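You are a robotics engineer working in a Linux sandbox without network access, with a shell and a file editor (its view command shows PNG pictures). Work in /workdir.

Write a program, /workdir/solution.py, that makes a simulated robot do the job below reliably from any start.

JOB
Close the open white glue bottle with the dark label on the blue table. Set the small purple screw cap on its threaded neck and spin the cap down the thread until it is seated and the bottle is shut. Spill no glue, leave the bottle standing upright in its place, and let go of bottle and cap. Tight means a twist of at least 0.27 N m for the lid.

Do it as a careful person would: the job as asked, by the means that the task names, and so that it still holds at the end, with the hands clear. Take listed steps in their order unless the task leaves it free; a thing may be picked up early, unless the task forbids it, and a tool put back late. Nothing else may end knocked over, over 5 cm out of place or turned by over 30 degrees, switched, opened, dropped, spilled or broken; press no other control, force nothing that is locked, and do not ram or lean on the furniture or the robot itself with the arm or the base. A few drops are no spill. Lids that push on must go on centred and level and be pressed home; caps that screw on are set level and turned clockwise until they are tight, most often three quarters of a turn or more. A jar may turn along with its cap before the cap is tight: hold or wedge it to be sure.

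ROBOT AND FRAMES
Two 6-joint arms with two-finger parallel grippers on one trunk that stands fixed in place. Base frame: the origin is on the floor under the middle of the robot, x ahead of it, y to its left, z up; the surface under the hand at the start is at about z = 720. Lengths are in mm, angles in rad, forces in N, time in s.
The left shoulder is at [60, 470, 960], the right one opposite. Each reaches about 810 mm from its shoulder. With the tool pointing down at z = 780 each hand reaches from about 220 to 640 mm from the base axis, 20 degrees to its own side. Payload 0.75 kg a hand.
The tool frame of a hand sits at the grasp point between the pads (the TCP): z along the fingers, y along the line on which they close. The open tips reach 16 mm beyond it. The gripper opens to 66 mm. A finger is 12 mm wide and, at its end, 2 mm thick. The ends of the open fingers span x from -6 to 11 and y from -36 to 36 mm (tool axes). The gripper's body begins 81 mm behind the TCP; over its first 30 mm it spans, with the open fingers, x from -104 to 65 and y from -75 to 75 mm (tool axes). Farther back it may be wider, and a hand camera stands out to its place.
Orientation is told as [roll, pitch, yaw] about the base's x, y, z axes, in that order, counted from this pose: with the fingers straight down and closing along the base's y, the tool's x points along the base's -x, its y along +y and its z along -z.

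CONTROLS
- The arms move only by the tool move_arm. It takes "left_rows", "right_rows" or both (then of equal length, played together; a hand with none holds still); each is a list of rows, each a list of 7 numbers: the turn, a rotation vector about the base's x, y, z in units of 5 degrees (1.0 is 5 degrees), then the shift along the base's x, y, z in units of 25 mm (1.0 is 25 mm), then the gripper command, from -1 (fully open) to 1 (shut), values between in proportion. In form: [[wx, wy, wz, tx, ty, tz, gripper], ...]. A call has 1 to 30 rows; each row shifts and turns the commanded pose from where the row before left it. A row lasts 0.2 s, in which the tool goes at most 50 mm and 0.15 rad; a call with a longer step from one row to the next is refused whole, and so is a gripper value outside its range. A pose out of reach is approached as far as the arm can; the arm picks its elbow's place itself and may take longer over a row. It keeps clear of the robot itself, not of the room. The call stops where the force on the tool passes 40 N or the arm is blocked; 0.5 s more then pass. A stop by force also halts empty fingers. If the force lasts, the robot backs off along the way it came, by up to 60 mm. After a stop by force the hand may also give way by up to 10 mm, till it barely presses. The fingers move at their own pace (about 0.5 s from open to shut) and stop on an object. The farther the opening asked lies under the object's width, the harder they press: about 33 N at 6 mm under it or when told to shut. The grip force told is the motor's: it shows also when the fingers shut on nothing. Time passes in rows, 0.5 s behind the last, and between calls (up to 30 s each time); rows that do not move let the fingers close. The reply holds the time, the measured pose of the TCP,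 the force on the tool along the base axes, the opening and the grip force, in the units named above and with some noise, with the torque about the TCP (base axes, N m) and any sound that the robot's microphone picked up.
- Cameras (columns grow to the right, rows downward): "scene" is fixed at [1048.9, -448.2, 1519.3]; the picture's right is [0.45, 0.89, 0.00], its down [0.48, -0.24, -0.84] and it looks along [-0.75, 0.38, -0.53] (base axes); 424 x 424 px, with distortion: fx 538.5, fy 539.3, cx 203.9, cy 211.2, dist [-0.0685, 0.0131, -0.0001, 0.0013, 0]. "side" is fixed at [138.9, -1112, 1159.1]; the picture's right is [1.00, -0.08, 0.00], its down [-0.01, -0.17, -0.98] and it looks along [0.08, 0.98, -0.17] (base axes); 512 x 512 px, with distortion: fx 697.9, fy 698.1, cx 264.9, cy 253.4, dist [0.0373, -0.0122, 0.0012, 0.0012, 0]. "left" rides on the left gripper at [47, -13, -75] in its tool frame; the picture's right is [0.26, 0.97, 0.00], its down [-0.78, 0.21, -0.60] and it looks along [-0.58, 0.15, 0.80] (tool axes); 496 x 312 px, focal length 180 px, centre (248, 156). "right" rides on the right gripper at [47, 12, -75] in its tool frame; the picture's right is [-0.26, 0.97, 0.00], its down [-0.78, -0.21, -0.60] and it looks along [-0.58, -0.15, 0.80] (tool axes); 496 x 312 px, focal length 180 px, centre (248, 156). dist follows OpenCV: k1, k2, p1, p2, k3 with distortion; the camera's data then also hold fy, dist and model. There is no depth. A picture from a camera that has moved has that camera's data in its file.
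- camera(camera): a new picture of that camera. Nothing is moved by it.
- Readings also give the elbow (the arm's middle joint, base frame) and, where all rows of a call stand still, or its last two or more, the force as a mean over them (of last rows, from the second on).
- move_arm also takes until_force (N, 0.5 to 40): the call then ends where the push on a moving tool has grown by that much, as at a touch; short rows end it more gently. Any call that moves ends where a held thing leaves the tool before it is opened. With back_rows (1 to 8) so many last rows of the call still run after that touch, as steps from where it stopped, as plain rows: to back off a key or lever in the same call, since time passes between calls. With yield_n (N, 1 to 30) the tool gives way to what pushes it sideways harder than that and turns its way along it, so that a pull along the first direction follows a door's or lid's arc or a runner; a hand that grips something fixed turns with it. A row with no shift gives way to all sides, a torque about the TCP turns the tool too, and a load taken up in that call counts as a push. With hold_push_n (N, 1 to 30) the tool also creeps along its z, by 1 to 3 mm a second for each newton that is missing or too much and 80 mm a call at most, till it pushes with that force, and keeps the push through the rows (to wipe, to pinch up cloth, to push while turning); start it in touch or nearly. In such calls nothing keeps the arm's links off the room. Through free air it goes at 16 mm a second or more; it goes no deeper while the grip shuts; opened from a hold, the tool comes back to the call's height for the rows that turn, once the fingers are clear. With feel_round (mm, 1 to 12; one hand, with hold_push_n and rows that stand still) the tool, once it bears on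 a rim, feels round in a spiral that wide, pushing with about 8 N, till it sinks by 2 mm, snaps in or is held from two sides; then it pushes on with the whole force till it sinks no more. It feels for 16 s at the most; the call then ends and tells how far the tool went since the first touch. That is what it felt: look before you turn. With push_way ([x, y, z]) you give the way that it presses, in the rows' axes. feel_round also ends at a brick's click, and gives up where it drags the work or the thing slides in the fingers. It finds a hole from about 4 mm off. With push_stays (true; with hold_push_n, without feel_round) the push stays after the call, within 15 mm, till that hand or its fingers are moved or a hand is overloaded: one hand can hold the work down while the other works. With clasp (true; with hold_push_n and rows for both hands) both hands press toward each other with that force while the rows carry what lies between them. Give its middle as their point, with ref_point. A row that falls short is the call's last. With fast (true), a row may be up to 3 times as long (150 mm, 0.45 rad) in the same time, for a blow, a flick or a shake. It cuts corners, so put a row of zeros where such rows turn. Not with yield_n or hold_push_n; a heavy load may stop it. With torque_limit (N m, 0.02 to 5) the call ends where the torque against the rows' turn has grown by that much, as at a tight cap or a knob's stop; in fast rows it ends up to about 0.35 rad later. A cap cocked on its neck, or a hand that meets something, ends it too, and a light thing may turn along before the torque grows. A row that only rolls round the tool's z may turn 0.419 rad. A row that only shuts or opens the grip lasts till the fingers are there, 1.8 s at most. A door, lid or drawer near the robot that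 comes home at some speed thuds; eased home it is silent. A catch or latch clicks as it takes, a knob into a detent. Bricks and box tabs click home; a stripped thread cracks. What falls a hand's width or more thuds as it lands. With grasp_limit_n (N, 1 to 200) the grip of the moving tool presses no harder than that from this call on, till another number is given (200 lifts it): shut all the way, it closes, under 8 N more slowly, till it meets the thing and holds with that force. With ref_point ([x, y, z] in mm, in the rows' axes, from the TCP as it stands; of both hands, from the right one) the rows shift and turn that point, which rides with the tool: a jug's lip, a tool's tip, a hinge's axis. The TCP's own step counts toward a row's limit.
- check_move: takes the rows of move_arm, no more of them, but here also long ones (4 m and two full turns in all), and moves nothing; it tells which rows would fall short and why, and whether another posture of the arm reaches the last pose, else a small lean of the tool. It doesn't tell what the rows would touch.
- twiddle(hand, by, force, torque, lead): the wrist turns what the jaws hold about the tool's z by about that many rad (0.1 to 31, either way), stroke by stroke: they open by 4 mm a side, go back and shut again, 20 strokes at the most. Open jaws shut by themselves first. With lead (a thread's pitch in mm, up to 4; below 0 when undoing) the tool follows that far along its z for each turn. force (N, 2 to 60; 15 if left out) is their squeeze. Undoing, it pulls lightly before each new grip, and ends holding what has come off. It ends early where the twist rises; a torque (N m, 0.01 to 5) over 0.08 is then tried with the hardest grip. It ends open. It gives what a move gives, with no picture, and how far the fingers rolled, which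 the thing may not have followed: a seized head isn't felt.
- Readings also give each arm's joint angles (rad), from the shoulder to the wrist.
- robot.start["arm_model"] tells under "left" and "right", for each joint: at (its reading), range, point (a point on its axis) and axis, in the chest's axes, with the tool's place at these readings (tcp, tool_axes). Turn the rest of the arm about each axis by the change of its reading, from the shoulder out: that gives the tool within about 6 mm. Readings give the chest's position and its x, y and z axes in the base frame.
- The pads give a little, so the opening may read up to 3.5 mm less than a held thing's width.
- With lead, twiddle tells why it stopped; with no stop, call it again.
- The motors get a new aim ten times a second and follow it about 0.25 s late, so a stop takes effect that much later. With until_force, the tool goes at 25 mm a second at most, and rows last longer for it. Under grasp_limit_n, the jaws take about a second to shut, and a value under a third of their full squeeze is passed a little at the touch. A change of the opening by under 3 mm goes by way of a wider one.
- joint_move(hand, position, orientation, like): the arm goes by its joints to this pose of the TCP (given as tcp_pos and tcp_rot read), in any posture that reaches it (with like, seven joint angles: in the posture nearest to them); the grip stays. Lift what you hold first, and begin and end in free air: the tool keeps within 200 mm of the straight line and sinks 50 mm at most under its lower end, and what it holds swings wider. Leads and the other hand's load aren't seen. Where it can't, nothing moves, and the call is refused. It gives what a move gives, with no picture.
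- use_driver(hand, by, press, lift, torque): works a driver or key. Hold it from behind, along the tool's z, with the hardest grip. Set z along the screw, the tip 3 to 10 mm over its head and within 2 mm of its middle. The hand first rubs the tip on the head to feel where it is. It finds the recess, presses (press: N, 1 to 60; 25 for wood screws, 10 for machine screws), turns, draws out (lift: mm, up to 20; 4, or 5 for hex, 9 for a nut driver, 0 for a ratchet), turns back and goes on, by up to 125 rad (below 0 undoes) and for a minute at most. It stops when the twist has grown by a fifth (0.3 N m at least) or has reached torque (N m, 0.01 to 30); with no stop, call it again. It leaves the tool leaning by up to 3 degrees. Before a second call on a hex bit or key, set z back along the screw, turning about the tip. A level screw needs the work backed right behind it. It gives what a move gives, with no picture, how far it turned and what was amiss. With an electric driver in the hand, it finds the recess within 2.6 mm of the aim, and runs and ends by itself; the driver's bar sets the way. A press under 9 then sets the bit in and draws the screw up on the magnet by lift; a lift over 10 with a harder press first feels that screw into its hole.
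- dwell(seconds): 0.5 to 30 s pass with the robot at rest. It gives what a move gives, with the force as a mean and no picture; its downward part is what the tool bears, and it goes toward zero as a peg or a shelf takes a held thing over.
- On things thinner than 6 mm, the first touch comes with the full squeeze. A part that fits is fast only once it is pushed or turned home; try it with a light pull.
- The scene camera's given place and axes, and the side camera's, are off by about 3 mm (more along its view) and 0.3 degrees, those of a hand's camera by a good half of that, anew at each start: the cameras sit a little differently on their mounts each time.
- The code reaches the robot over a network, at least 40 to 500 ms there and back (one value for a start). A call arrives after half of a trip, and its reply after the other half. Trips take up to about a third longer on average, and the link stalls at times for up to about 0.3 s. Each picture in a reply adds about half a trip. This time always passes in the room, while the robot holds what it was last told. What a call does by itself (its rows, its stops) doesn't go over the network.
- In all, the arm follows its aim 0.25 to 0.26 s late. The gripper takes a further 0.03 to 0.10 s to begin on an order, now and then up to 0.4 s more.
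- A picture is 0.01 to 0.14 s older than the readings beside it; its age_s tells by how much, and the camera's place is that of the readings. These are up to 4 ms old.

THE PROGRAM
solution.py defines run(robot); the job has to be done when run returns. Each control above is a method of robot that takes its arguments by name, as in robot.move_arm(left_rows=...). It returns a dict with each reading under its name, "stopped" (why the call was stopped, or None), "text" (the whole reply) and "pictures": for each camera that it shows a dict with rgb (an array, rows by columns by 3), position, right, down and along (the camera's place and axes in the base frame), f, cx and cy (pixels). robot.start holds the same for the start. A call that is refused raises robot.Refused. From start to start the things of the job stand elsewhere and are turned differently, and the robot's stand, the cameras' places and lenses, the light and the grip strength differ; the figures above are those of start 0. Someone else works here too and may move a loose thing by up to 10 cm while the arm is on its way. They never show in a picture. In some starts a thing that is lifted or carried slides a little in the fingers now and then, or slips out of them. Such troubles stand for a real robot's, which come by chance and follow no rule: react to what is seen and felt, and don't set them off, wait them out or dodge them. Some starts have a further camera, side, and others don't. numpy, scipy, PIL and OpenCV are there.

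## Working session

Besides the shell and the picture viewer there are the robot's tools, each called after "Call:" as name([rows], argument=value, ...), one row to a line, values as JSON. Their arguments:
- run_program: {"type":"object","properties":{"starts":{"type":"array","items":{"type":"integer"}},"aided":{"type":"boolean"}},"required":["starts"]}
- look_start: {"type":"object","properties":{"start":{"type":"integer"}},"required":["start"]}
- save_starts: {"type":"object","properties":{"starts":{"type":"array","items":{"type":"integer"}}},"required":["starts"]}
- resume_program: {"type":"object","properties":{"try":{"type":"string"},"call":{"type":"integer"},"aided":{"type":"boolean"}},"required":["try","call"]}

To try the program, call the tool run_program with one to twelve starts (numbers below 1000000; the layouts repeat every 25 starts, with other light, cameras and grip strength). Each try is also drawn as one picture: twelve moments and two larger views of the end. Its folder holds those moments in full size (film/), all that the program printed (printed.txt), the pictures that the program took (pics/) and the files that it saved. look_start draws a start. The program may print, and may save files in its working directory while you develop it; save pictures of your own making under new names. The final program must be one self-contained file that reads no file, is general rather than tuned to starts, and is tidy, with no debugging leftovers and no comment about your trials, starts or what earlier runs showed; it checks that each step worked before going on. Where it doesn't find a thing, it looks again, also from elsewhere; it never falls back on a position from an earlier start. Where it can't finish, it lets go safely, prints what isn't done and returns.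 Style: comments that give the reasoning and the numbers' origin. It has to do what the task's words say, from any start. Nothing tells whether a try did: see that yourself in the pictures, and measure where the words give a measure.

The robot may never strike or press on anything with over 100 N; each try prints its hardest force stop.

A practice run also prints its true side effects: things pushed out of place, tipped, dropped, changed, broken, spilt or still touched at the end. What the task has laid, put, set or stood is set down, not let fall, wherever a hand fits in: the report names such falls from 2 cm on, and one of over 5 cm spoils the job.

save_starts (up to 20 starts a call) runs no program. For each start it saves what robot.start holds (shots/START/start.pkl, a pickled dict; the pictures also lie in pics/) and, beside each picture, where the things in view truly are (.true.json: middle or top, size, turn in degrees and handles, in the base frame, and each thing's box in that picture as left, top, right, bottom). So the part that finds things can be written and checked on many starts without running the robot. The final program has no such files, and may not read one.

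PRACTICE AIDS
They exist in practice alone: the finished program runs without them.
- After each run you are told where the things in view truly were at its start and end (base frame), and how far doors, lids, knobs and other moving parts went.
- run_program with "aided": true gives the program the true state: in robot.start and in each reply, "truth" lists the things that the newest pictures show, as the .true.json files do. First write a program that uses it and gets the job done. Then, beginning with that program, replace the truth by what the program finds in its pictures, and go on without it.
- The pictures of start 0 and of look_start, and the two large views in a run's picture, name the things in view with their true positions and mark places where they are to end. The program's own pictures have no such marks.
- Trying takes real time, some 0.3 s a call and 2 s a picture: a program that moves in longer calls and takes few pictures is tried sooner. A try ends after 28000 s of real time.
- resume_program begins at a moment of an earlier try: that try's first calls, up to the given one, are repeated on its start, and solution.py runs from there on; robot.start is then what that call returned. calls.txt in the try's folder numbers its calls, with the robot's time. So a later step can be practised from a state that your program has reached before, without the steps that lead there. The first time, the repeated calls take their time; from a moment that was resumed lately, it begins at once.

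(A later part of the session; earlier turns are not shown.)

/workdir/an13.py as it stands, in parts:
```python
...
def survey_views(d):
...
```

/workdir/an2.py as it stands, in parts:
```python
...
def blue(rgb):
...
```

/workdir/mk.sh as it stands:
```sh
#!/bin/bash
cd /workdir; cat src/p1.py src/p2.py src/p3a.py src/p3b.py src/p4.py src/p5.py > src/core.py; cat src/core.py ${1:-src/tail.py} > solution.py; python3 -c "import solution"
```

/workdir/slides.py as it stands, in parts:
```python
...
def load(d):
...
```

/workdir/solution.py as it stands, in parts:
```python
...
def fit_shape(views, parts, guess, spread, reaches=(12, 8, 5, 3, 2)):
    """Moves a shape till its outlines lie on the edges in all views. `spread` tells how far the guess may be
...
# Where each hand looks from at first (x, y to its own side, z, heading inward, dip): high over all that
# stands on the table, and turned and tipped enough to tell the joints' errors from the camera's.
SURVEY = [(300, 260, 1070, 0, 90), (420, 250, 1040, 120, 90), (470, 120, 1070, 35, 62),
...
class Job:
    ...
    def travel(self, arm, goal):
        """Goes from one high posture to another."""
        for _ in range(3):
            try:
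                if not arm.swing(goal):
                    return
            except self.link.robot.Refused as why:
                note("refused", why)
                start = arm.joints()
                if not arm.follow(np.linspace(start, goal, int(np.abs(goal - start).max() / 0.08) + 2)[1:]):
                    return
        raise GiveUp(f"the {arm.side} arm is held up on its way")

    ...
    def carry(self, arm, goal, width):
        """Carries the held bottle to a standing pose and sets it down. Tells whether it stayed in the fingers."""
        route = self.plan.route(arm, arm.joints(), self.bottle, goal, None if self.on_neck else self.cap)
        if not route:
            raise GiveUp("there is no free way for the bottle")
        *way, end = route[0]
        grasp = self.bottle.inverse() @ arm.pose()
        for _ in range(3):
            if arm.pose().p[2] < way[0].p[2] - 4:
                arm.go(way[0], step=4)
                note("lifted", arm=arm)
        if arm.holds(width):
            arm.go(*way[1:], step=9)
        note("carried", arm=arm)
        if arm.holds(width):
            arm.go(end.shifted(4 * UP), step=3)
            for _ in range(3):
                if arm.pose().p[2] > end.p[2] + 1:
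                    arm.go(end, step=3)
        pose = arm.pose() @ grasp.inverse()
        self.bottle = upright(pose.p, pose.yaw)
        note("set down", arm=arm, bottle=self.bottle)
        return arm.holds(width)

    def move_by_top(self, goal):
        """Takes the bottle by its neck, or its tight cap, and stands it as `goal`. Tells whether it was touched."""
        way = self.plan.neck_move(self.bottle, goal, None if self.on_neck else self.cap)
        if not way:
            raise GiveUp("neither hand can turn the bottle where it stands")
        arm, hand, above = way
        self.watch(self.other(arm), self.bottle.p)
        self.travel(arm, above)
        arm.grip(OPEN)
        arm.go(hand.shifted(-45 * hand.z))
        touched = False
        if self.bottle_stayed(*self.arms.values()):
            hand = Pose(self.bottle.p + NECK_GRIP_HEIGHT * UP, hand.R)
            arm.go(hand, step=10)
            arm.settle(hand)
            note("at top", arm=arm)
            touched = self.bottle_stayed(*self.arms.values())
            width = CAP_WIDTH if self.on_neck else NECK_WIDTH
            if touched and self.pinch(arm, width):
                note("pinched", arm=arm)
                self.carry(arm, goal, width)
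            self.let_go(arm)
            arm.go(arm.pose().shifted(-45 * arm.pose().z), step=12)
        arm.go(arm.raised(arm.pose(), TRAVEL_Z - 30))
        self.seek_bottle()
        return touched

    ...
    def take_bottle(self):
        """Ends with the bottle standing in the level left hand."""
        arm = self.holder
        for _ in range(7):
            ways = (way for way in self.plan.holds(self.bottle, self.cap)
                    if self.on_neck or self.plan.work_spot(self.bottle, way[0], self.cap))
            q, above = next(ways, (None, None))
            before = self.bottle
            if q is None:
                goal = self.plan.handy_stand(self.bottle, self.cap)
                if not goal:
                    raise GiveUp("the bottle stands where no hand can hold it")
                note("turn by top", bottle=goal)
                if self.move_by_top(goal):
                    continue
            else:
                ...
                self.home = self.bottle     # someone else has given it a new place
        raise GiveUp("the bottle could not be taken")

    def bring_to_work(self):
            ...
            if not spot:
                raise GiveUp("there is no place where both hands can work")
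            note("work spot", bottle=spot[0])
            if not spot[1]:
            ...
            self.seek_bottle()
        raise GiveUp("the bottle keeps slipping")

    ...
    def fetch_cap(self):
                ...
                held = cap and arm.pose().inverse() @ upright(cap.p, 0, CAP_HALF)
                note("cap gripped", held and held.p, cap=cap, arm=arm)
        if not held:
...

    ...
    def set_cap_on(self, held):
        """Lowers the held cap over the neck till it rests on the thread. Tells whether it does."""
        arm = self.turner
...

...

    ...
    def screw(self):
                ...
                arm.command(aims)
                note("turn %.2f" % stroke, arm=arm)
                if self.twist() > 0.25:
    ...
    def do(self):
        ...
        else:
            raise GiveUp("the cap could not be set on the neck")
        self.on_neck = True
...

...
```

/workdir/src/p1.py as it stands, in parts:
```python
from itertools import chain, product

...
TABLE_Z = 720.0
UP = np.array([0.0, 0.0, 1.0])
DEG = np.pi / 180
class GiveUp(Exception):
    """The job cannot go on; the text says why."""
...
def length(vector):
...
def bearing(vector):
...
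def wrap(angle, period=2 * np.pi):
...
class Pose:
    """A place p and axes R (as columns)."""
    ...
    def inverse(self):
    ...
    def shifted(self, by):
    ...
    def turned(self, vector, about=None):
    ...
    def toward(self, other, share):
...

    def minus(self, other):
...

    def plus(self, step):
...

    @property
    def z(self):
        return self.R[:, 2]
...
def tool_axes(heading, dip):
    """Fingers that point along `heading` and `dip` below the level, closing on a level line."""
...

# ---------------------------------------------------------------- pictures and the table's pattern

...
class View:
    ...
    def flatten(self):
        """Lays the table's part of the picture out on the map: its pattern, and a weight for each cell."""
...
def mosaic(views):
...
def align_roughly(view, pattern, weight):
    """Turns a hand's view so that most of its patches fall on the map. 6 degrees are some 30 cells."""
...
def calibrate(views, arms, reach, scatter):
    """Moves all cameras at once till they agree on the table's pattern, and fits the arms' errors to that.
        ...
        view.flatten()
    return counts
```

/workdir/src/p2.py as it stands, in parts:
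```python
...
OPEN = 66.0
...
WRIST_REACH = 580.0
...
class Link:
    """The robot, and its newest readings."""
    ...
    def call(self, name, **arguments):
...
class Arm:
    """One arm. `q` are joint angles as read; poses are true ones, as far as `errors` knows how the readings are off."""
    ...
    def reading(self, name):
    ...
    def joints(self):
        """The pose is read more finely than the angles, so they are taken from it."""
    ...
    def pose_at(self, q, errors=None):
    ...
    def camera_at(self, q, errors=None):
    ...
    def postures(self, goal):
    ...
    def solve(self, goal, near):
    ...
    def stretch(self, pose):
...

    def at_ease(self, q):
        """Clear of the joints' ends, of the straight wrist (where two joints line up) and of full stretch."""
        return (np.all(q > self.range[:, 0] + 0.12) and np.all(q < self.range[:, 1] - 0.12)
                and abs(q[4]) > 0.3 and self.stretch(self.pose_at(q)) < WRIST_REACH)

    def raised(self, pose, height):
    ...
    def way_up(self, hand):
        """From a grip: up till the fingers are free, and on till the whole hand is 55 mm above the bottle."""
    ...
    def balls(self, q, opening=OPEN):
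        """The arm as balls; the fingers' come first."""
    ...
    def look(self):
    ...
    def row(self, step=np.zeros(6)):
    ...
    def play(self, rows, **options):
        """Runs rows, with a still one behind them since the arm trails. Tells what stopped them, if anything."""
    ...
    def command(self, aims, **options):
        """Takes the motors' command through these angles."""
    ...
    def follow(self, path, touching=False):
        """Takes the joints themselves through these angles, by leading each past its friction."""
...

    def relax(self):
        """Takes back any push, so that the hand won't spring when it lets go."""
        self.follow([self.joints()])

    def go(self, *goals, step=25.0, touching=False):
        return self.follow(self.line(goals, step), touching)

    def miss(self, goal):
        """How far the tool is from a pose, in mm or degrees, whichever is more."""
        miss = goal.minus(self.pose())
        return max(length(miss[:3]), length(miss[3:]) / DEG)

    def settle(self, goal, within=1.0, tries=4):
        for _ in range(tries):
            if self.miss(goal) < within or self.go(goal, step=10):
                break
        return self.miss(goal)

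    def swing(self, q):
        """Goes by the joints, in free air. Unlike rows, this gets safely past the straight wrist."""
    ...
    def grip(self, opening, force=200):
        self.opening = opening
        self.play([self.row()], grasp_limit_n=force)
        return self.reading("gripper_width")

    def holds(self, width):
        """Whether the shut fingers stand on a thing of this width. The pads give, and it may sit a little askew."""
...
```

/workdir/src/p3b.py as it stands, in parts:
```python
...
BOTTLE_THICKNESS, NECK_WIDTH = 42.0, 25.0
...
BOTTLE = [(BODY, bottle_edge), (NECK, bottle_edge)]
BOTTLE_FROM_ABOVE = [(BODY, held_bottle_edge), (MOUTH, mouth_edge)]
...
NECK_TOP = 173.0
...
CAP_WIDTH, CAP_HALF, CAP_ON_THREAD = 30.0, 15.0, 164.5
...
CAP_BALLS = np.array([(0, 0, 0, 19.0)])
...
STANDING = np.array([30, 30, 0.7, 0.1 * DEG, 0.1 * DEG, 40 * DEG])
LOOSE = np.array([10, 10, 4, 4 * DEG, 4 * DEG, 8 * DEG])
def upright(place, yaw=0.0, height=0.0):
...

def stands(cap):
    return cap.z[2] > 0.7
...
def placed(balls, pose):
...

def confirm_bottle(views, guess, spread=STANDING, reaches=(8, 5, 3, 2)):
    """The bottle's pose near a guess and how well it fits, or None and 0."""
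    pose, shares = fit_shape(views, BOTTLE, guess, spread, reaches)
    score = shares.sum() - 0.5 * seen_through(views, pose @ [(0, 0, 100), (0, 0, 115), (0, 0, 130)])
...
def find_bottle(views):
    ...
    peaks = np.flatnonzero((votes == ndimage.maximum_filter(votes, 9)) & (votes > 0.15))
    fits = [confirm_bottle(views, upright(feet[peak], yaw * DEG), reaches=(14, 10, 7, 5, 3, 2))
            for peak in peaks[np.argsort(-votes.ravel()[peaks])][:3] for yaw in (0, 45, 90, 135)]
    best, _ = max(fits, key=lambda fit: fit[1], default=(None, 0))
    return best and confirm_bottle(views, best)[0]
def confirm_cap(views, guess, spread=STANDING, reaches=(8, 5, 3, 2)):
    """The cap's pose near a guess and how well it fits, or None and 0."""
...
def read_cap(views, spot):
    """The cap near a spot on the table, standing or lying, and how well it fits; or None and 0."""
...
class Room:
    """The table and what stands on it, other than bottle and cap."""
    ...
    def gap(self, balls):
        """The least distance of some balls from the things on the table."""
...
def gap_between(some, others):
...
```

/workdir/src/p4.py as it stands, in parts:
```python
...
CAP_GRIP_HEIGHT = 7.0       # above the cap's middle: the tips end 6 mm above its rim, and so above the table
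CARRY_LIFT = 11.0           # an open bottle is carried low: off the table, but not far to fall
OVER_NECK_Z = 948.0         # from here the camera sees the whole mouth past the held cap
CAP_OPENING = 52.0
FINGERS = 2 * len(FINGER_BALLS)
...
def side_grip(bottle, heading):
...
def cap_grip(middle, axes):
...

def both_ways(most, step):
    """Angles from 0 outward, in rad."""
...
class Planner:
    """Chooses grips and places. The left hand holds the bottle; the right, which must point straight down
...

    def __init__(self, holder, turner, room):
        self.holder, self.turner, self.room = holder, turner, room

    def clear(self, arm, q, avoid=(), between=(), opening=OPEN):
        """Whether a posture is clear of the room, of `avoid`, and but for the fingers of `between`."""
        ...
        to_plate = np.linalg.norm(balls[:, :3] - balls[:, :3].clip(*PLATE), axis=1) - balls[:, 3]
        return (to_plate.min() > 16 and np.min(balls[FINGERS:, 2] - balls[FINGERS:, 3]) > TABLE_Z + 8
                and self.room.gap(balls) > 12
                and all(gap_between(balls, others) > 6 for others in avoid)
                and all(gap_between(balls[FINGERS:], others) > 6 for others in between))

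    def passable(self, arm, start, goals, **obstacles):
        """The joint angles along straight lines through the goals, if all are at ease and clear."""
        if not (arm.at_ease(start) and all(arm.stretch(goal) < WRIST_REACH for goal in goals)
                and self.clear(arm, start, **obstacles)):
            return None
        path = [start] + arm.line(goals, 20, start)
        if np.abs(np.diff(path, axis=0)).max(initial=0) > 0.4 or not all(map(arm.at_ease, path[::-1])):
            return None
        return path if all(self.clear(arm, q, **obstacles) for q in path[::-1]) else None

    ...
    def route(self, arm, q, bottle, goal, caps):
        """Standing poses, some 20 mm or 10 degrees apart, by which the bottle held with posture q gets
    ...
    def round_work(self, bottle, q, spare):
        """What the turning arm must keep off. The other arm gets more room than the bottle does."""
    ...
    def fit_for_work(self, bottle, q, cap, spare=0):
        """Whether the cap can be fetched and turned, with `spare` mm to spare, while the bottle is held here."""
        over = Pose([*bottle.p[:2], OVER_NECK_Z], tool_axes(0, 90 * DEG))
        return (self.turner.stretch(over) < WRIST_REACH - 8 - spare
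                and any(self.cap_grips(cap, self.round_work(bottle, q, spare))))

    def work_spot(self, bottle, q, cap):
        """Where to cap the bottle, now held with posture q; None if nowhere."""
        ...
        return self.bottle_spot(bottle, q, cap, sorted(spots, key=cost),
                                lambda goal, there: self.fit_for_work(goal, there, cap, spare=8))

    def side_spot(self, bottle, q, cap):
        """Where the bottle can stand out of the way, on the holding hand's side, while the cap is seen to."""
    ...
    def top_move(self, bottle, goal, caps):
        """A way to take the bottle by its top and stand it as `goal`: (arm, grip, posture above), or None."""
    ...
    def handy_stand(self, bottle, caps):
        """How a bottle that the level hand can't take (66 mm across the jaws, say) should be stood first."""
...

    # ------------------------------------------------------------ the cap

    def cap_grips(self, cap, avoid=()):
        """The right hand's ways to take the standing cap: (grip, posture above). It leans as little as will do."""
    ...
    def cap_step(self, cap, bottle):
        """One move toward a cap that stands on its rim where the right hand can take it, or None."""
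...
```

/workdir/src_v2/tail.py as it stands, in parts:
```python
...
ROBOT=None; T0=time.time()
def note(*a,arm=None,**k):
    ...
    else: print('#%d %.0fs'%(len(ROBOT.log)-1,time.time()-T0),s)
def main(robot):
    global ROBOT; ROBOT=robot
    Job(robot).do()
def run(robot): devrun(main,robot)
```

```bash
cd /workdir; python3 - <<'E'
import re
def sub(path, a, b, n=1):
    s=open(path).read(); assert s.count(a)>=1,(path,a); assert n!=1 or s.count(a)==1,(path,a,s.count(a)); open(path,'w').write(s.replace(a,b))
sub('src/p1.py','''    @property
    def z(self):''','''    def off(self, other):
        """How far two poses are apart, in mm or degrees, whichever is more."""
        way = self.minus(other)
        return max(length(way[:3]), length(way[3:]) / DEG)

    @property
    def z(self):''')
sub('src/p2.py','''    def miss(self, goal):
        """How far the tool is from a pose, in mm or degrees, whichever is more."""
        miss = goal.minus(self.pose())
        return max(length(miss[:3]), length(miss[3:]) / DEG)

    def settle(self, goal, within=1.0, tries=4):
        for _ in range(tries):
            if self.miss(goal) < within or self.go(goal, step=10):
                break
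        return self.miss(goal)
''','''    def settle(self, goal, within):
        """Corrects a small miss, and tells what is left of it."""
        for _ in range(3):
            if goal.off(self.pose()) < within or self.go(goal, step=10):
                break
        return goal.off(self.pose())
''')
sub('src/p2.py','''    def at_ease(self, q):
        """Clear of the joints' ends, of the straight wrist (where two joints line up) and of full stretch."""
        return (np.all(q > self.range[:, 0] + 0.12) and np.all(q < self.range[:, 1] - 0.12)
                and abs(q[4]) > 0.3 and self.stretch(self.pose_at(q)) < WRIST_REACH)
''','''    def ease(self, q):
        """0 at a joint's end, at the straight wrist (where two joints line up) or at full stretch; over 1 well clear."""
        reach = self.upper + self.fore
        return min(np.min([q - self.range[:, 0], self.range[:, 1] - q]) / 0.12, abs(q[4]) / 0.3,
                   (reach - self.stretch(self.pose_at(q))) / (reach - WRIST_REACH))
''')
sub('src/p2.py','''        self.play([self.row()], grasp_limit_n=force)
        return self.reading("gripper_width")
''','''        self.play([self.row()], grasp_limit_n=force)
''')
open('src/p2.py','a').write('''
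    def pinch(self, width, force=200):
        """Shuts gently first, so that the thing is centred and not knocked, then firmly."""
        self.grip(0, 7)
        self.grip(0, force)
        return self.holds(width)

    def set_down(self, end):
        """Lowers what is held till it bears on the table. The hand's height is known to about 1.5 mm."""
        self.go(end.shifted(4 * UP), step=6)
        self.go(end.shifted(-1.5 * UP), step=3, touching=True)

    def let_go(self):
        """Opens a little first, so that a leaning thing is still guided while it rights itself."""
        if self.opening == 0:
            self.laden, width = False, self.reading("gripper_width")
            self.follow([self.joints()])        # takes back any push, so that the hand won't spring
            for more in (6, 24):
                self.grip(min(width + more, OPEN))

    def withdraw(self):
        self.let_go()
        way = self.way_up(self.pose())
        if way[-1].p[2] > self.pose().p[2] + 15 and self.go(*way, step=14) and self.go(way[-1], step=8):
            raise GiveUp(f"the {self.side} hand is caught on something")
''')
sub('src/p2.py','''    def relax(self):
        """Takes back any push, so that the hand won't spring when it lets go."""
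        self.follow([self.joints()])

''','')
# planner with care
sub('src/p4.py','''    def __init__(self, holder, turner, room):
        self.holder, self.turner, self.room = holder, turner, room
''','''    def __init__(self, holder, turner, room, care):
        self.holder, self.turner, self.room = holder, turner, room
        self.care = care        # the share of the usual margins that is kept
''')
sub('src/p4.py','''        return (to_plate.min() > 16 and np.min(balls[FINGERS:, 2] - balls[FINGERS:, 3]) > TABLE_Z + 8
                and self.room.gap(balls) > 12
                and all(gap_between(balls, others) > 6 for others in avoid)
                and all(gap_between(balls[FINGERS:], others) > 6 for others in between))
''','''        to_table = balls[FINGERS:, 2] - balls[FINGERS:, 3] - TABLE_Z
        return (min(to_plate.min() / 16, to_table.min() / 8, self.room.gap(balls) / 12) > self.care
                and all(gap_between(balls, others) > 6 * self.care for others in avoid)
                and all(gap_between(balls[FINGERS:], others) > 6 * self.care for others in between))
''')
sub('src/p4.py','''        if not (arm.at_ease(start) and all(arm.stretch(goal) < WRIST_REACH for goal in goals)
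                and self.clear(arm, start, **obstacles)):
            return None
        path = [start] + arm.line(goals, 20, start)
        if np.abs(np.diff(path, axis=0)).max(initial=0) > 0.4 or not all(map(arm.at_ease, path[::-1])):
            return None
''','''        ends = [start] + [arm.solve(goal, start) for goal in goals[-1:]]
        if not (arm.ease(start) > self.care and self.clear(arm, start, **obstacles)):
            return None
        path = [start] + arm.line(goals, 20, start)
        if np.abs(np.diff(path, axis=0)).max(initial=0) > 0.4 or any(arm.ease(q) < self.care for q in path[::-1]):
            return None
''')
sub('src/p4.py','''        ends = [start] + [arm.solve(goal, start) for goal in goals[-1:]]
''','')
sub('src/p4.py','''        return (self.turner.stretch(over) < WRIST_REACH - 8 - spare
''','''        return (self.turner.stretch(over) < WRIST_REACH - 8 * self.care - spare
''')
sub('src/p4.py','''lambda goal, there: self.fit_for_work(goal, there, cap, spare=8))''','''lambda goal, there: self.fit_for_work(goal, there, cap, 8 * self.care))''')
sub('src/p4.py','''    # ------------------------------------------------------------ the cap
''','''    def hold_step(self, bottle, caps, suits):
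        """Toward a level grip whose posture `suits`: (None, the way to it), or (how to stand the bottle first, None)."""
        way = next((way for way in self.holds(bottle, caps) if suits(way[0])), None)
        stand = None if way else self.handy_stand(bottle, caps)
        return (stand, way) if way or stand else None

    # ------------------------------------------------------------ the cap
''')
E
cat > src/p5.py <<'E'


# ---------------------------------------------------------------- the job

# Where each hand looks from at first (x, y to its own side, z, heading inward, dip): high over all that
# stands on the table, and turned and tipped enough to tell the joints' errors from the camera's.
SURVEY = [(300, 260, 1070, 0, 90), (420, 250, 1040, 120, 90), (470, 120, 1070, 35, 62),
          (320, 110, 1030, -20, 90), (300, 240, 1060, 50, 80)]
# Other places to look from, for a thing that is hidden or has rolled away. Both lists end out of the other hand's way.
SEARCH = [(430, 350, 1030, -30, 70), (480, 180, 1030, 10, 55), (260, 90, 1030, 70, 90), (300, 240, 1060, 0, 90)]
PARK = (300, 240, 1060)
PITCH = 3.5             # mm for each turn, from how the hand sinks with the cap
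THREAD = 1.5 * np.pi    # three quarters of a turn; the seal begins to drag 0.5 rad before their end
ROLL = 2.75             # the wrist rolls 3.05 rad either way, so one stroke can cover the whole thread
# N m above the idle wrist's reading: the 0.27 asked for and three times the noise. Where the pads
# slip before that, many readings are at hand and less room will do.
TIGHT, TIGHT_SLIPPING = 0.39, 0.31
TURNING_GRIP = 26       # N; the pads then slip at about 0.55 N m, which spares the thread


class Scout:
    """Moves the free hands about above the table, and keeps track of the bottle and the cap by sight."""

    def __init__(self, robot):
        self.link = Link(robot)
        self.arms = {side: Arm(self.link, side) for side in ("left", "right")}
        self.holder, self.turner = self.arms.values()
        self.fixed = {}             # the fixed cameras' true poses
        self.bottle = self.cap = None

    def other(self, arm):
        return self.turner if arm is self.holder else self.holder

    def travel(self, arm, goal, splits=2):
        """Goes from one high posture to another; in parts, where one swing would stray too far and is refused."""
        start = arm.joints()
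        try:
            stopped = arm.swing(goal) and arm.swing(goal)
        except self.link.robot.Refused:
            note("refused", start, goal)
            line = np.linspace(start, goal, int(np.abs(goal - start).max() / 0.08) + 4)
            if splits:
                middle = max(line[len(line) // 3:-(len(line) // 3)], key=lambda q: abs(q[4]))
                for end in (middle, goal):
                    self.travel(arm, end, splits - 1)
            stopped = not splits and arm.follow(line[1:])
        if stopped:
            raise GiveUp(f"the {arm.side} arm is held up on its way")

    def high_pose(self, arm, x, y, z, heading, dip):
        side = np.sign(arm.shoulder[1])
        return Pose([x, side * y, z], tool_axes(-side * heading * DEG, dip * DEG))

    def watch(self, arm, target):
        """Parks a free hand on its own side so that its camera, which looks out over the tips, sees a place."""
        way = target - self.high_pose(arm, *PARK, 0, 90).p
        dip = np.clip(np.arctan2(75 - way[2], length(way[:2]) + 47) + 22 * DEG, 55 * DEG, 90 * DEG)
        pose = Pose(target - way, tool_axes(bearing(way), dip))
        if pose.off(arm.pose()) > 20:
            self.travel(arm, arm.postures(pose)[0])

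    def fixed_views(self):
        views = [self.link.view(name) for name in self.link.start["pictures"] if name not in self.arms]
        for view in views:
            view.pose = self.fixed.get(view.name, view.told)
        return views

    def views(self):
        return self.fixed_views() + [arm.look() for arm in self.arms.values()]

    def sweep(self, stations):
        views = []
        for arm in self.arms.values():
            arm.withdraw()
            self.travel(arm, arm.postures(self.high_pose(arm, *stations[0]))[0])
        for arm in self.arms.values():
            views.append(arm.look())
            for station in stations[1:]:
                self.travel(arm, arm.postures(self.high_pose(arm, *station))[0])
                views.append(arm.look())
        return self.fixed_views() + views

    def search(self, find, views, name):
        pose = find(views) or find(self.sweep(SEARCH)) or find(self.sweep(SURVEY))
        if not pose:
            raise GiveUp(f"{name} is nowhere to be seen")
        return pose

    def survey(self):
        """Learns the arms' errors, finds the bottle and the cap, and gives what else is on the table."""
        views = self.sweep(SURVEY)
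        if not register(views, self.arms):
            views += [view for view in self.sweep(SEARCH) if view.name in self.arms]
            if not register(views, self.arms):
                raise GiveUp("the hands' pictures of the table can't be matched, so the hands can't be aimed")
        self.fixed = {view.name: view.pose for view in views if view.name not in self.arms}
        self.bottle = stood(self.search(find_bottle, views, "the standing bottle"))
        self.cap = self.search(find_cap, views, "the cap")
        note("found", bottle=self.bottle, cap=self.cap)
        return Room(views, self.bottle, self.cap)

    def see_bottle(self, within=8):
        """Whether the bottle stands within so many mm and degrees of where it should; if so, that is refined."""
        pose, score = confirm_bottle(self.views(), self.bottle, np.r_[10, 10, STANDING[2:5], 5 * DEG])
        note("see", score, bottle=pose)
        if not pose or pose.off(self.bottle) > within:
            return False
        self.bottle = stood(pose)
        return True

    def seek_bottle(self):
        """Finds the bottle anew, with both hands off it."""
        for arm in self.arms.values():
            arm.withdraw()
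            self.watch(arm, self.bottle.p)
        pose = self.search(find_bottle, self.views(), "the standing bottle")
        self.bottle = upright(pose.p, self.bottle.yaw + wrap(pose.yaw - self.bottle.yaw, np.pi))
        note("sought", bottle=self.bottle)

    def see_cap(self, arm):
        """Whether the cap is on the table as it was seen; if so, that is refined."""
        cap, _ = read_cap([arm.look()], self.cap.p)
        note("see", cap=cap)
        if not cap or length(cap.p - self.cap.p) > 10 or cap.z @ self.cap.z < np.cos(12 * DEG):
            return False
        self.cap = cap
        return True


class Job(Scout):
    def __init__(self, robot):
        super().__init__(robot)
        self.planners = []
        self.home = None            # where the bottle belongs
        self.taken_from = None      # where the level hand first took it
        self.turned = 0.0           # rad that the cap has been turned on the thread
        self.twists = []            # the torque after each step of that
        self.on_neck = self.tight = self.back = False

    def choose(self, ask, trouble):
        """What the careful planner answers, else the bolder one. With no answer it gives up, if `trouble` is given."""
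        answer = next(filter(None, map(ask, self.planners)), None)
        if trouble and not answer:
            raise GiveUp(trouble)
        return answer

    def caps(self):
        return [] if self.on_neck else [placed(CAP_BALLS, self.cap)]

    # ------------------------------------------------------------ the bottle

    def grip_bottle(self, arm, hand, width, above=None):
        """Takes the bottle with this grip, coming from a posture `above` unless the hand is round it already.
        It looks before each step. Where that fails, the hand ends up high and the bottle is found anew."""
        grip, before = self.bottle.inverse() @ hand, self.bottle
        self.watch(self.other(arm), self.bottle.p)
        if above is not None:
            self.travel(arm, above)
        arm.grip(OPEN)
        for share in (0,) if above is None else (1, 0.55, 0, 0):
            if not self.see_bottle():
                self.seek_bottle()
                if not self.taken_from:     # someone else has given it a new place
                    self.home = self.home.plus(self.bottle.minus(before))
                return False
            hand = self.bottle @ grip
            if arm.go(hand.toward(arm.way_up(hand)[0], share), step=14):
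                break
            note("step", hand.off(arm.pose()), arm=arm)
        else:
            if arm.settle(hand, 1.5) < 5 and arm.pinch(width) and self.see_bottle(12):
                note("gripped", arm=arm)
                return True
        self.seek_bottle()
        return False

    def carry(self, arm, goal, width):
        """Carries the held bottle toward a standing pose, sets it down and lets go; or tells that there is no way.
        It looks every 100 mm, and sets the bottle down early if it has slid in the fingers."""
        stops = self.choose(lambda plan: plan.route(arm, arm.joints(), self.bottle, goal, self.caps()), None)
        if not stops:
            return False
        grip = self.bottle.inverse() @ arm.pose()
        hands = [stop.shifted(CARRY_LIFT * UP) @ grip for stop in stops]
        self.watch(self.other(arm), stops[len(stops) // 2].p)
        arm.laden = True
        arm.go(hands[0], step=4)
        arm.settle(hands[0], 4)
        note("lifted", arm=arm)
        for first in range(1, len(hands), 5):
            stopped = not arm.holds(width) or arm.go(*hands[first:first + 5], step=9)
            expected = arm.pose() @ grip.inverse()
            seen, score = confirm_bottle(self.views(), expected, LOOSE)
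            note("leg", score, seen and seen.off(expected), bottle=seen, arm=arm)
            if stopped or not seen or seen.off(expected) > 6:
                goal, grip = stood(seen or expected), (seen or expected).inverse() @ arm.pose()
                break
        if arm.holds(width):
            arm.set_down(goal @ grip)
        self.bottle = goal
        note("set down", arm=arm, bottle=self.bottle)
        arm.let_go()
        note("let go", arm=arm)
        if not self.see_bottle(20):
            self.seek_bottle()
        return True

    def move_by_top(self, goal):
        """Takes the bottle by its neck, or its tight cap, and stands it as `goal`."""
        arm, hand, above = self.choose(lambda plan: plan.top_move(self.bottle, goal, self.caps()),
                                       "neither hand can turn the bottle where it stands")
        note("by top", arm.side, bottle=goal)
        width = CAP_WIDTH if self.on_neck else NECK_WIDTH
        if self.grip_bottle(arm, hand, width, above):
            self.carry(arm, goal, width)
            arm.withdraw()

    def hold_bottle(self, suits=lambda plan, q: True):
        """Ends with the bottle standing in the level left hand."""
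        arm = self.holder
        if arm.holds(BOTTLE_THICKNESS) and self.see_bottle(20):
            return
        for _ in range(8):
            heading = bearing(arm.pose().z)
            hand, above = side_grip(self.bottle, heading + wrap(self.bottle.yaw - heading, np.pi)), None
            if hand.off(arm.pose()) > 30:
                arm.withdraw()
                stand, way = self.choose(lambda plan: plan.hold_step(self.bottle, self.caps(), partial(suits, plan)),
                                         "the bottle stands where no hand can hold it")
                if stand:
                    self.move_by_top(stand)
                    continue
                hand, above = arm.pose_at(way[0]), way[1]
                note("hold", way[0] / DEG)
            place = self.bottle
            if self.grip_bottle(arm, hand, BOTTLE_THICKNESS, above):
                self.taken_from = self.taken_from or place
                return
        raise GiveUp("the bottle could not be taken")

    def bring_to_work(self):
        """Ends with the bottle standing, held, where the right hand can fetch the cap and turn it. It was let
        go after its way there, so it is upright and its neck at a known height."""
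        def spot(plan, q):
            return plan.work_spot(self.bottle, q, self.cap)

        for _ in range(10):
            self.hold_bottle(spot)
            goal = self.choose(lambda plan: spot(plan, self.holder.joints()), "there is no place where both hands can work")
            if goal is self.bottle:
                return
            note("work spot", bottle=goal)
            self.carry(self.holder, goal, BOTTLE_THICKNESS)
        raise GiveUp("the bottle keeps slipping")

    def stand_bottle(self, goal):
        """Takes the bottle to a place with the level hand, as far as there is a way, and leaves it."""
        for _ in range(10):
            if self.bottle.off(goal) < 10:
                break
            self.hold_bottle()
            if not self.carry(self.holder, goal, BOTTLE_THICKNESS):
                break
        self.holder.withdraw()

    # ------------------------------------------------------------ the cap

    def seek_cap(self):
        """Finds the cap anew: on the neck, where it may have slipped, or on the table."""
        self.turner.withdraw()
        self.watch(self.turner, upright((self.cap.p + self.bottle.p) / 2).p)
        views = self.views()
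        cap, _ = confirm_cap(views, upright(self.bottle.p, 0, CAP_ON_THREAD))
        self.on_neck = bool(cap)
        self.cap = cap or self.search(find_cap, views, "the cap")
        note("sought", self.cap.z, cap=self.cap)

    def grip_cap(self, arm, hand, above):
        """Shuts a hand on the cap, looking before each step down. Gives the cap's pose in the hand, or None."""
        self.travel(arm, above)
        arm.grip(CAP_OPENING)
        for share in (1, 0, 0):
            if not self.see_cap(arm):
                return None
            hand = cap_grip(self.cap.p, hand.R)
            if arm.go(hand.toward(arm.way_up(hand)[0], share), step=10 + 10 * share):
                return None
        if arm.settle(hand, 2) > 6 or not arm.pinch(CAP_WIDTH):
            return None
        cap, _ = confirm_cap([arm.look()], self.cap, reaches=(6, 4, 2, 1.5))
        note("cap gripped", cap and (arm.pose().inverse() @ cap).p, cap=cap, arm=arm)
        return cap and arm.pose().inverse() @ cap

    def ready_cap(self):
        """Ends with the cap standing on its rim in the right hand's reach. One that fell is tipped and moved."""
        for _ in range(8):
            if stands(self.cap) and any(self.planners[0].cap_grips(self.cap)):
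                return
            if self.taken_from and self.bottle.p[1] < 80:
                self.hold_bottle()
                self.stand_bottle(self.choose(lambda plan: plan.side_spot(self.bottle, self.holder.joints(), self.cap),
                                              None) or self.bottle)
            self.holder.withdraw()
            arm, hand, above, poses = self.choose(lambda plan: plan.cap_step(self.cap, self.bottle),
                                                  "the cap is where no hand can get at it")
            self.watch(self.other(arm), self.cap.p)
            held = self.grip_cap(arm, hand, above)
            if held and not arm.go(*poses[:-1], step=15) and arm.holds(CAP_WIDTH):
                self.cap = cap_in(poses[-1], held)
                arm.set_down(self.cap @ held.inverse())
            arm.withdraw()
            self.watch(arm, self.cap.p)
            self.seek_cap()
        raise GiveUp("the cap could not be stood on its rim")

    def see_neck(self, view):
        """The bottle's pose, as its mouth and outline show it to the hand above; or None."""
        spread = np.array([8, 8, 0.3, 0.7 * DEG, 0.7 * DEG, 4 * DEG])
        pose, whole = fit_shape([view], BOTTLE_FROM_ABOVE, self.bottle, spread)
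        mouth, rim = fit_shape([view], BOTTLE_FROM_ABOVE[1:], pose, np.array([3, 3, 0.1, 1e-4, 1e-4, 1e-4]), (2.5, 1.5))
        note("body", whole, bottle=pose)
        note("mouth", rim, bottle=mouth)
        return mouth if rim[0] > 0.5 else pose if whole[0] > 0.35 else None

    def set_cap_on(self, held):
        """Lowers the held cap over the neck till it rests on the thread. Tells whether it does."""
        arm = self.turner
        # The cap turns with the arm's waist on its way, so that the wrist stays as it is.
        yaw = (arm.pose() @ held).yaw + bearing(self.bottle.p - arm.shoulder) - bearing(self.cap.p - arm.shoulder)

        def hand_for(place, height):
            return upright(place, yaw, height) @ held.inverse()

        def height():
            return (arm.pose() @ held).p[2] - TABLE_Z

        on_rim = NECK_TOP + CAP_HALF
        for aside in (8, 8, 20, 8):     # mm that the cap is held away from the camera, to uncover the mouth
            over = hand_for(self.bottle.p, OVER_NECK_Z - CAP_GRIP_HEIGHT - TABLE_Z)
            arm.go(over.shifted(-aside * over.R[:, 0]), step=18)
            if not arm.holds(CAP_WIDTH):
                return False
            view = arm.look()
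            cap, _ = confirm_cap([view], arm.pose() @ held, np.repeat([4, 0.1 * DEG], 3))
            note("in hand", cap and (arm.pose().inverse() @ cap).minus(held), cap=cap)
            neck = self.see_neck(view)
            if not (cap and neck):
                continue
            held, top = arm.pose().inverse() @ cap, neck @ (NECK_TOP * UP)
            # Each joint's friction is led past anew in each step, so the last ones end within a millimetre.
            for above, step in ((12, 10), (7, 5), (3, 5)):
                arm.go(hand_for(top, on_rim + above), step=step)
            note("above", (arm.pose() @ held).p - top, arm=arm)
            if not arm.holds(CAP_WIDTH):
                return False
            arm.go(hand_for(top, on_rim - 8), step=3, touching=True)
            note("enter", (arm.pose() @ held).p - top, arm=arm)
            if height() > on_rim - 4 and arm.holds(CAP_WIDTH):
                arm.play([arm.row()] * 4, hold_push_n=4, feel_round=6)
                arm.aim = arm.joints()
                note("felt", height(), arm=arm)
            if height() < on_rim - 4 and arm.holds(CAP_WIDTH):
                arm.go(hand_for((arm.pose() @ held).p, CAP_ON_THREAD - 1), step=4, touching=True)
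            note("on", height(), arm=arm)
            if height() < CAP_ON_THREAD + 8 and length(((arm.pose() @ held).p - top)[:2]) < 10:
                self.cap = arm.pose() @ held
                return True
            arm.go(arm.pose().shifted(30 * UP), step=8)
        return False

    def bring_cap(self):
        """Tries once to take the cap and set it on the neck."""
        arm, q = self.turner, self.holder.joints()
        hand, above = self.choose(lambda plan: next(plan.cap_grips(self.cap, plan.round_work(self.bottle, q, 0)), None),
                                  "the hand can't get at the cap")
        held = self.grip_cap(arm, hand, above)
        if held:
            hand = arm.pose()
            arm.go(*arm.way_up(hand), step=15)
            self.on_neck = arm.holds(CAP_WIDTH) and self.set_cap_on(held)
            if arm.holds(CAP_WIDTH) and not self.on_neck:
                arm.go(*arm.way_up(hand)[::-1], step=15)
                arm.set_down(hand)
        if not self.on_neck:
            self.seek_cap()

    # ------------------------------------------------------------ the thread

    def grip_on_neck(self, roll, force):
        """Takes the cap on the neck anew: level, centred, and with the wrist rolled to `roll`."""
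        arm = self.turner
        arm.withdraw()
        self.cap = upright(self.cap.p, 0, CAP_ON_THREAD - PITCH * np.clip(self.turned, 0, THREAD) / (2 * np.pi))
        hand = Pose(self.cap.p + 4 * UP, tool_axes(bearing(self.cap.p - arm.shoulder) - roll, 90 * DEG))
        self.travel(arm, arm.postures(arm.way_up(hand)[-1])[0])
        arm.grip(CAP_OPENING)
        for above, reaches in ((45, (12, 8, 5, 3)), (12, (5, 3, 1.5))):
            arm.go(hand.shifted(above * UP), step=10)
            cap, _ = confirm_cap([arm.look()], self.cap, reaches=reaches)
            note("wound", cap=cap, arm=arm)
            if not cap:
                return False
            self.cap, hand = cap, Pose([*cap.p[:2], hand.p[2]], hand.R)
        for above in (5, 0):
            arm.go(hand.shifted(above * UP), step=5)
        note("at cap", hand.minus(arm.pose())[:3], arm=arm)
        return arm.pinch(CAP_WIDTH, force)

    def twirl(self, way):
        """Rolls the gripped cap clockwise (way 1) or back (-1) as far as the wrist goes, pausing after each step."""
        arm = self.turner
        q, hand, stroke = arm.joints(), arm.pose(), 0.0
        arm.go(hand.shifted(-3 * UP), touching=True)        # a few newtons, so that the thread takes
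        lead = arm.aim - q
        while way * q[5] < ROLL and arm.holds(CAP_WIDTH) and self.holder.holds(BOTTLE_THICKNESS):
            aims = []
            # One row of 0.14 rad adds about 0.13 N m once the seal drags, so the end is felt for row by row.
            for _ in range(3 if self.turned < THREAD - 1 else 1):
                stroke += way * 0.14
                self.turned += way * 0.14
                q = arm.solve(hand.turned(-stroke * UP).shifted(-PITCH * stroke / (2 * np.pi) * UP), q)
                aims.append(q + lead)
            if arm.command(aims):
                return
            note("turn %.2f" % self.turned, arm=arm)
            yield

    def binds(self, slipping):
        """Measures the twist, and tells whether it is that of a tight cap."""
        readings = [self.turner.reading("torque")[2]]
        while len(readings) < 3 and readings[0] > 0.25:
            self.link.call("dwell", seconds=0.5)
            readings.append(self.turner.reading("torque")[2])
        self.twists.append(np.mean(readings))
        # The wrist's own friction shows in the first 2 rad, where the cap runs free.
        twists = np.array(self.twists) - np.clip(np.median(self.twists[:5]), 0.02, 0.2)
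        note("twist", twists[-1])
        return twists[-1] > TIGHT or (slipping and twists[-5:].min() > TIGHT_SLIPPING)

    def screw(self):
        """Turns the cap down, stroke by stroke, till it is tight or turns out not to be on the neck."""
        self.turned, self.twists = 0.0, []
        for stroke in range(6):
            if not self.holder.holds(BOTTLE_THICKNESS):
                self.turner.withdraw()
                self.hold_bottle()
            if not self.grip_on_neck(-ROLL, 200 if stroke else TURNING_GRIP):
                self.seek_cap()
                if not self.on_neck:
                    return
            elif any(self.binds(stroke > 0) for _ in self.twirl(1)):
                if self.turned > THREAD - 1.2:
                    self.tight = True
                    return
                # It binds too soon, so it sits askew: back it off past the thread's start, and begin anew.
                if self.grip_on_neck(ROLL, 200) and any(self.turned < -0.8 for _ in self.twirl(-1)):
                    self.turned, self.twists = 0.0, []
        raise GiveUp("the cap does not come tight")

    # ------------------------------------------------------------ the whole

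    def close_bottle(self):
        room = self.survey()
        self.planners = [Planner(self.holder, self.turner, room, care) for care in (1, 0.5)]
        self.home = self.bottle
        for _ in range(8):
            if not self.on_neck:
                self.ready_cap()
                self.bring_to_work()
                self.bring_cap()
            if self.on_neck:
                self.screw()
            if self.tight:
                return
        raise GiveUp("the cap could not be set on the neck")

    def put_back(self):
        """Stands the bottle in its place, turned as it was."""
        self.turner.withdraw()
        if self.taken_from:
            self.stand_bottle(self.taken_from)
        for _ in range(6 if self.home else 0):
            if self.bottle.off(self.home) < 12:
                break
            self.move_by_top(self.home)

    def last_look(self):
        """With both hands clear, checks that the bottle stands in its place with the cap on it."""
        if self.home:
            self.seek_bottle()
            self.back = self.bottle.off(self.home) < 25
            self.seek_cap()


def run(robot):
    job = Job(robot)
    # Whatever a step leaves undone, the later ones still put the bottle back and let go.
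    for step in (job.close_bottle, job.put_back, job.turner.withdraw, job.holder.withdraw, job.last_look):
        try:
            step()
        except (GiveUp, robot.Refused) as why:
            print(f"Could not go on: {why}.")
    undone = [text for text, done in (("the cap is not on the bottle", job.on_neck), ("the cap is not tight", job.tight),
                                      ("the bottle was not seen standing in its place", job.back)) if not done]
    print("Not done: " + "; ".join(undone) + "." if undone else "The bottle is shut and stands in its place.")
E
python3 - <<'E'
def sub(path, a, b, n=1):
    s=open(path).read(); assert s.count(a)>=1,(path,a); assert n!=1 or s.count(a)==1,(path,a,s.count(a)); open(path,'w').write(s.replace(a,b))
sub('/workdir/src/p1.py','from itertools import','from functools import partial\nfrom itertools import')
sub('/workdir/src/p3b.py','''def stands(cap):''','''def stood(bottle):
    return upright(bottle.p, bottle.yaw)


def stands(cap):''')
sub('/workdir/src/p3b.py','''def confirm_bottle(views, guess, spread=STANDING, reaches=(8, 5, 3, 2)):
    """The bottle's pose near a guess and how well it fits, or None and 0."""
    pose, shares = fit_shape(views, BOTTLE, guess, spread, reaches)''','''def confirm_bottle(views, guess, spread=STANDING):
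    """The bottle's pose near a guess and how well it fits, or None and 0."""
    pose, shares = fit_shape(views, BOTTLE, guess, spread, (18, 12, 8, 5, 3, 2))''')
sub('/workdir/src/p3b.py',''', reaches=(14, 10, 7, 5, 3, 2))
            for peak''',''')
            for peak''')
sub('/workdir/src/p4.py','''def both_ways(''','''def cap_in(hand, held):
    """Where a hand is meant to have the cap that it holds as `held`: at its grip's middle."""
    return Pose(hand.p + CAP_GRIP_HEIGHT * hand.z, hand.R @ held.R)


def both_ways(''')
sub('/workdir/src/tail.py','''def main(robot):
    global ROBOT; ROBOT=robot
    Job(robot).do()
''','''real_run=run
def main(robot):
    global ROBOT; ROBOT=robot
    real_run(robot)
''')
E
cd /workdir; ./mk.sh; wc -l solution.py
```

```text
1567 solution.py
```

Call:
run_program(starts=[13,14], aided=true)

```text
start 13: the program ran to its end; ended at 20 s after 22 calls; force stops 0; side effects: none; picture: runs/015_start13/film.png
truly, at the start (base frame, mm): glue bottle middle [318.0, 165.0, 806.0], turned 148.0 degrees; lid middle [410.0, -70.0, 735.0], turned 180.0 degrees; cleaner spray trigger middle [520.0, -340.0, 900.0], turned to -0.0 degrees (shut 0.0, open 20.0); cleaner spray middle [520.0, -370.0, 832.0], turned -90.0 degrees; ankle boot middle [638.0, 310.0, 772.0], turned -179.0 degrees; ankle boot middle [648.0, 414.0, 772.0], turned 180.0 degrees
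truly, at the end (base frame, mm): glue bottle middle [318.0, 165.0, 806.0], turned 148.0 degrees; cleaner spray trigger middle [520.0, -340.0, 900.0], turned to -0.0 degrees (shut 0.0, open 20.0); cleaner spray middle [520.0, -370.0, 832.0], turned -90.0 degrees; lid middle [410.0, -70.0, 735.0], turned 180.0 degrees
truly, parts that move: cleaner spray trigger turns from 0 (shut) to 20 (open) degrees: -0 at the start, -0 to -0 on the way, -0 at the end
Traceback (most recent call last):
  File "/workdir/src/dev.py", line 33, in devrun
    try: main(robot)
         ~~~~^^^^^^^
  File "solution.py", line 1566, in main
    real_run(robot)
    ~~~~~~~~^^^^^^^
  File "solution.py", line 1542, in run
    step()
    ~~~~^^
  File "solution.py", line 1505, in close_bottle
    room = self.survey()
  File "solution.py", line 1134, in survey
    if not register(views, self.arms):
           ^^^^^^^^
NameError: name 'register' is not defined

start 14: the program ran to its end; ended at 19 s after 22 calls; force stops 0; side effects: none; picture: runs/015_start14/film.png
truly, at the start (base frame, mm): glue bottle middle [458.0, 179.0, 806.0], turned 39.0 degrees; lid middle [410.0, -70.0, 735.0], turned 180.0 degrees; cleaner spray trigger middle [520.0, -340.0, 900.0], turned to -0.0 degrees (shut 0.0, open 20.0); cleaner spray middle [520.0, -370.0, 832.0], turned -90.0 degrees; ankle boot middle [638.0, 310.0, 772.0], turned -179.0 degrees
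truly, at the end (base frame, mm): glue bottle middle [458.0, 179.0, 806.0], turned 39.0 degrees; cleaner spray trigger middle [520.0, -340.0, 900.0], turned to -0.0 degrees (shut 0.0, open 20.0); cleaner spray middle [520.0, -370.0, 832.0], turned -90.0 degrees; lid middle [410.0, -70.0, 735.0], turned 180.0 degrees
truly, parts that move: cleaner spray trigger turns from 0 (shut) to 20 (open) degrees: -0 at the start, -0 to -0 on the way, -0 at the end
Traceback (most recent call last):
  File "/workdir/src/dev.py", line 33, in devrun
    try: main(robot)
         ~~~~^^^^^^^
  File "solution.py", line 1566, in main
    real_run(robot)
    ~~~~~~~~^^^^^^^
  File "solution.py", line 1542, in run
    step()
    ~~~~^^
  File "solution.py", line 1505, in close_bottle
    room = self.survey()
  File "solution.py", line 1134, in survey
    if not register(views, self.arms):
           ^^^^^^^^
NameError: name 'register' is not defined
```

```bash
cd /workdir; cat an13.py | head -60; cat >> src/p1.py <<'E'


def register(views, arms):
    """Brings all views into one frame and learns the arms' errors. Tells whether both arms had enough to go by."""
    fixed, hands = ([view for view in views if (view.name in arms) == moving] for moving in (False, True))
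    for view in views:
        view.flatten()
    # The fixed cameras start the map; if they show too little of the pattern, a hand's view does.
    for known in (fixed, hands[:1]):
        for view in 2 * hands:
            if view not in known and align_roughly(view, *mosaic(known)):
                known.append(view)
        if len(known) > len(views) / 2:
            break
    for group, reach, scatter in ((known, 8, 5), (views, 6, 2), (views, 3, 1)):
        counts = calibrate(group, arms, reach, scatter)
        for view in hands:
            view.pose = arms[view.name].camera_at(view.q)
        for view in views:
            view.flatten()
    note("calibrated", len(known), counts, *[np.r_[a.errors[:6] / DEG, a.errors[6:12]] for a in arms.values()])
    return all(sum(view.name == side and count > 30 for view, count in zip(views, counts)) >= 3 for side in arms)
E
python3 - <<'E'
s=open('/workdir/src/p1.py').read()
a='''    for view in views:
        view.flatten()
    return counts
'''
assert s.count(a)==1
open('/workdir/src/p1.py','w').write(s.replace(a,"    return counts\n"))
E
./mk.sh; cat slides.py
```

```text
from slides import *
import time
np.set_printoptions(precision=1)
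def survey_views(d):
    L,link,arms=load(d); views=[]
    for a in arms.values(): a.errors=np.zeros(15)
    for i,(n,k,r) in enumerate(L[:25]):
        if 't' in r: link.last=r
        if n=='camera':
            c=k['camera']; v=View(c,r['pictures'][c])
            if c in arms: v.q=arms[c].joints(); v.pose=arms[c].camera_at(v.q)
            views.append(v)
    T={}
    for n,k,r in L[:25]: T.update({t['name']:np.array(t['centre']) for t in r['truth']})
    return views,arms,T
if __name__=='__main__':
  for d in sorted(glob.glob('runs/013*')+glob.glob('runs/014*'))[int(sys.argv[1])::2]:
    ref=load(d)[2]; o=''
    for drop in (('side',),('side','scene')):
        views,arms,T=survey_views(d); views=[v for v in views if v.name not in drop]
        known=[v for v in views if v.name not in arms] or [views[1]]
        for v in known: v.flatten()
        for v in 2*views:
            if v not in known and align_roughly(v,*mosaic(known)): known.append(v)
        for reach,scatter in ((8,5),(4,2),(3,1)): counts=calibrate(known,arms,reach,scatter)
        D=[]
        for s in arms:
            P=Pose([330,-40,880],tool_axes(0,90*DEG)); q=ref[s].postures(P)[0]; D.append(arms[s].pose_at(q).p-P.p)
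        o+=' | n%d min %d med %d L %s R %s'%(len(known),counts.min(),np.median(counts),*D)
    print(d[14:],o,flush=True)
import sys,pickle,glob,re
sys.path.insert(0,'src')
from core import *
np.set_printoptions(precision=0,suppress=True,linewidth=200)
def load(d):
    L=pickle.load(open(d+'/log.pkl','rb'))
    class R: start=L[0][2]
    link=Link(R); arms={s:Arm(link,s) for s in('left','right')}
    try: E=pickle.load(open(d+'/errors.pkl','rb'))
    except Exception:
        line=[l for l in open(d+'/out.txt') if 'calibrated' in l][0]
        E=[np.array(g.split(),float) for g in re.findall(r'\[([^\]]*)\]',line)[1:3]]
        E=[np.r_[e[:6]*DEG,e[6:],0,0,0] for e in E]
    for a,e in zip(arms.values(),E): a.errors=e
    return L,link,arms
if __name__=='__main__':
  for d in sorted(sum([glob.glob(f'runs/{g}*') for g in sys.argv[1:]],[])):
    L,link,arms=load(d); last={}
    for i,(n,k,r) in enumerate(L):
        if 't' not in r: continue
        link.last=r
        for a,arm in arms.items():
            w=r[a+'_gripper_width']
            if n=='move_arm' and a+'_rows' in k: arm.opening=33*(1-k[a+'_rows'][-1][6])
            if arm.opening>1 or w<15:
                if a in last and arm.opening<1: print(d[5:],'#%d %s LOST'%(i,a))
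                last.pop(a,None); continue
            P=arm.pose(); T={t['name']:t for t in r.get('truth',[])}
            name='lid' if 'lid' in T and length(T['lid']['centre']-P.p)<25 else 'glue bottle'
            if r[a+'_finger_force']<4: print(d[5:],'#%d'%i,a,'force',r[a+'_finger_force'],w)
            if name not in T: continue
            t=T[name]; p=P.inverse()@np.array(t['centre'])
            if a in last and length(p-last[a][0])>3.9: print(d[5:],'#%d t=%.0f %s %s slid'%(i,r['t'],a,name),p-last[a][0],'tilt',last[a][1],'->',t['tilt'],'z',last[a][2],'->',t['centre'][2],'w',w,r[a+'_finger_force'])
            last[a]=(p,t['tilt'],t['centre'][2])
```

```bash
cd /workdir; cat > mk.sh <<'E'
#!/bin/bash
cd /workdir; cat src/p1.py src/p2.py src/p3a.py src/p3b.py src/p4.py src/p5.py > src/core.py; echo "def note(*a,**k): pass" >> src/core.py; cat src/core.py ${1:-src/tail.py} > solution.py; python3 -c "import solution"; python3 -m pyflakes src/core.py 2>/dev/null
E
./mk.sh; cat > an14.py <<'E'
from an13 import *
for d in ['runs/014_start13','runs/014_start7','runs/013_start2']:
    ref=load(d)[2]; o=''
    for blank in (0,1):
        views,arms,T=survey_views(d); t=time.time()
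        if blank:
            views=[v for v in views if v.name!='side']
            for v in views:
                if v.name=='scene': v.blue[:]=False
        ok=register(views,arms)
        D=[]
        for s in arms:
            P=Pose([330,-40,880],tool_axes(0,90*DEG)); q=ref[s].postures(P)[0]; D.append(arms[s].pose_at(q).p-P.p)
        o+=' | %s %.0fs L %s R %s'%(ok,time.time()-t,*D)
    print(d[5:],o,flush=True)
E
python3 an14.py
```

```text
014_start13  | True 7s L [-0.   0.1  0.5] R [0.3 0.1 0.4] | True 6s L [ 0.2  0.3 -0.4] R [ 0.3  0.9 -0.2]
014_start7  | True 7s L [ 0.2  0.2 -0.5] R [-0.5 -0.   0.1] | True 6s L [-0.8  0.7  0.3] R [-1.6  0.4  0.2]
013_start2  | True 7s L [-0.2 -0.1  0.3] R [ 0.1 -0.1 -0. ] | True 6s L [0.1 0.5 0.5] R [-0.   0.9 -0.5]
```

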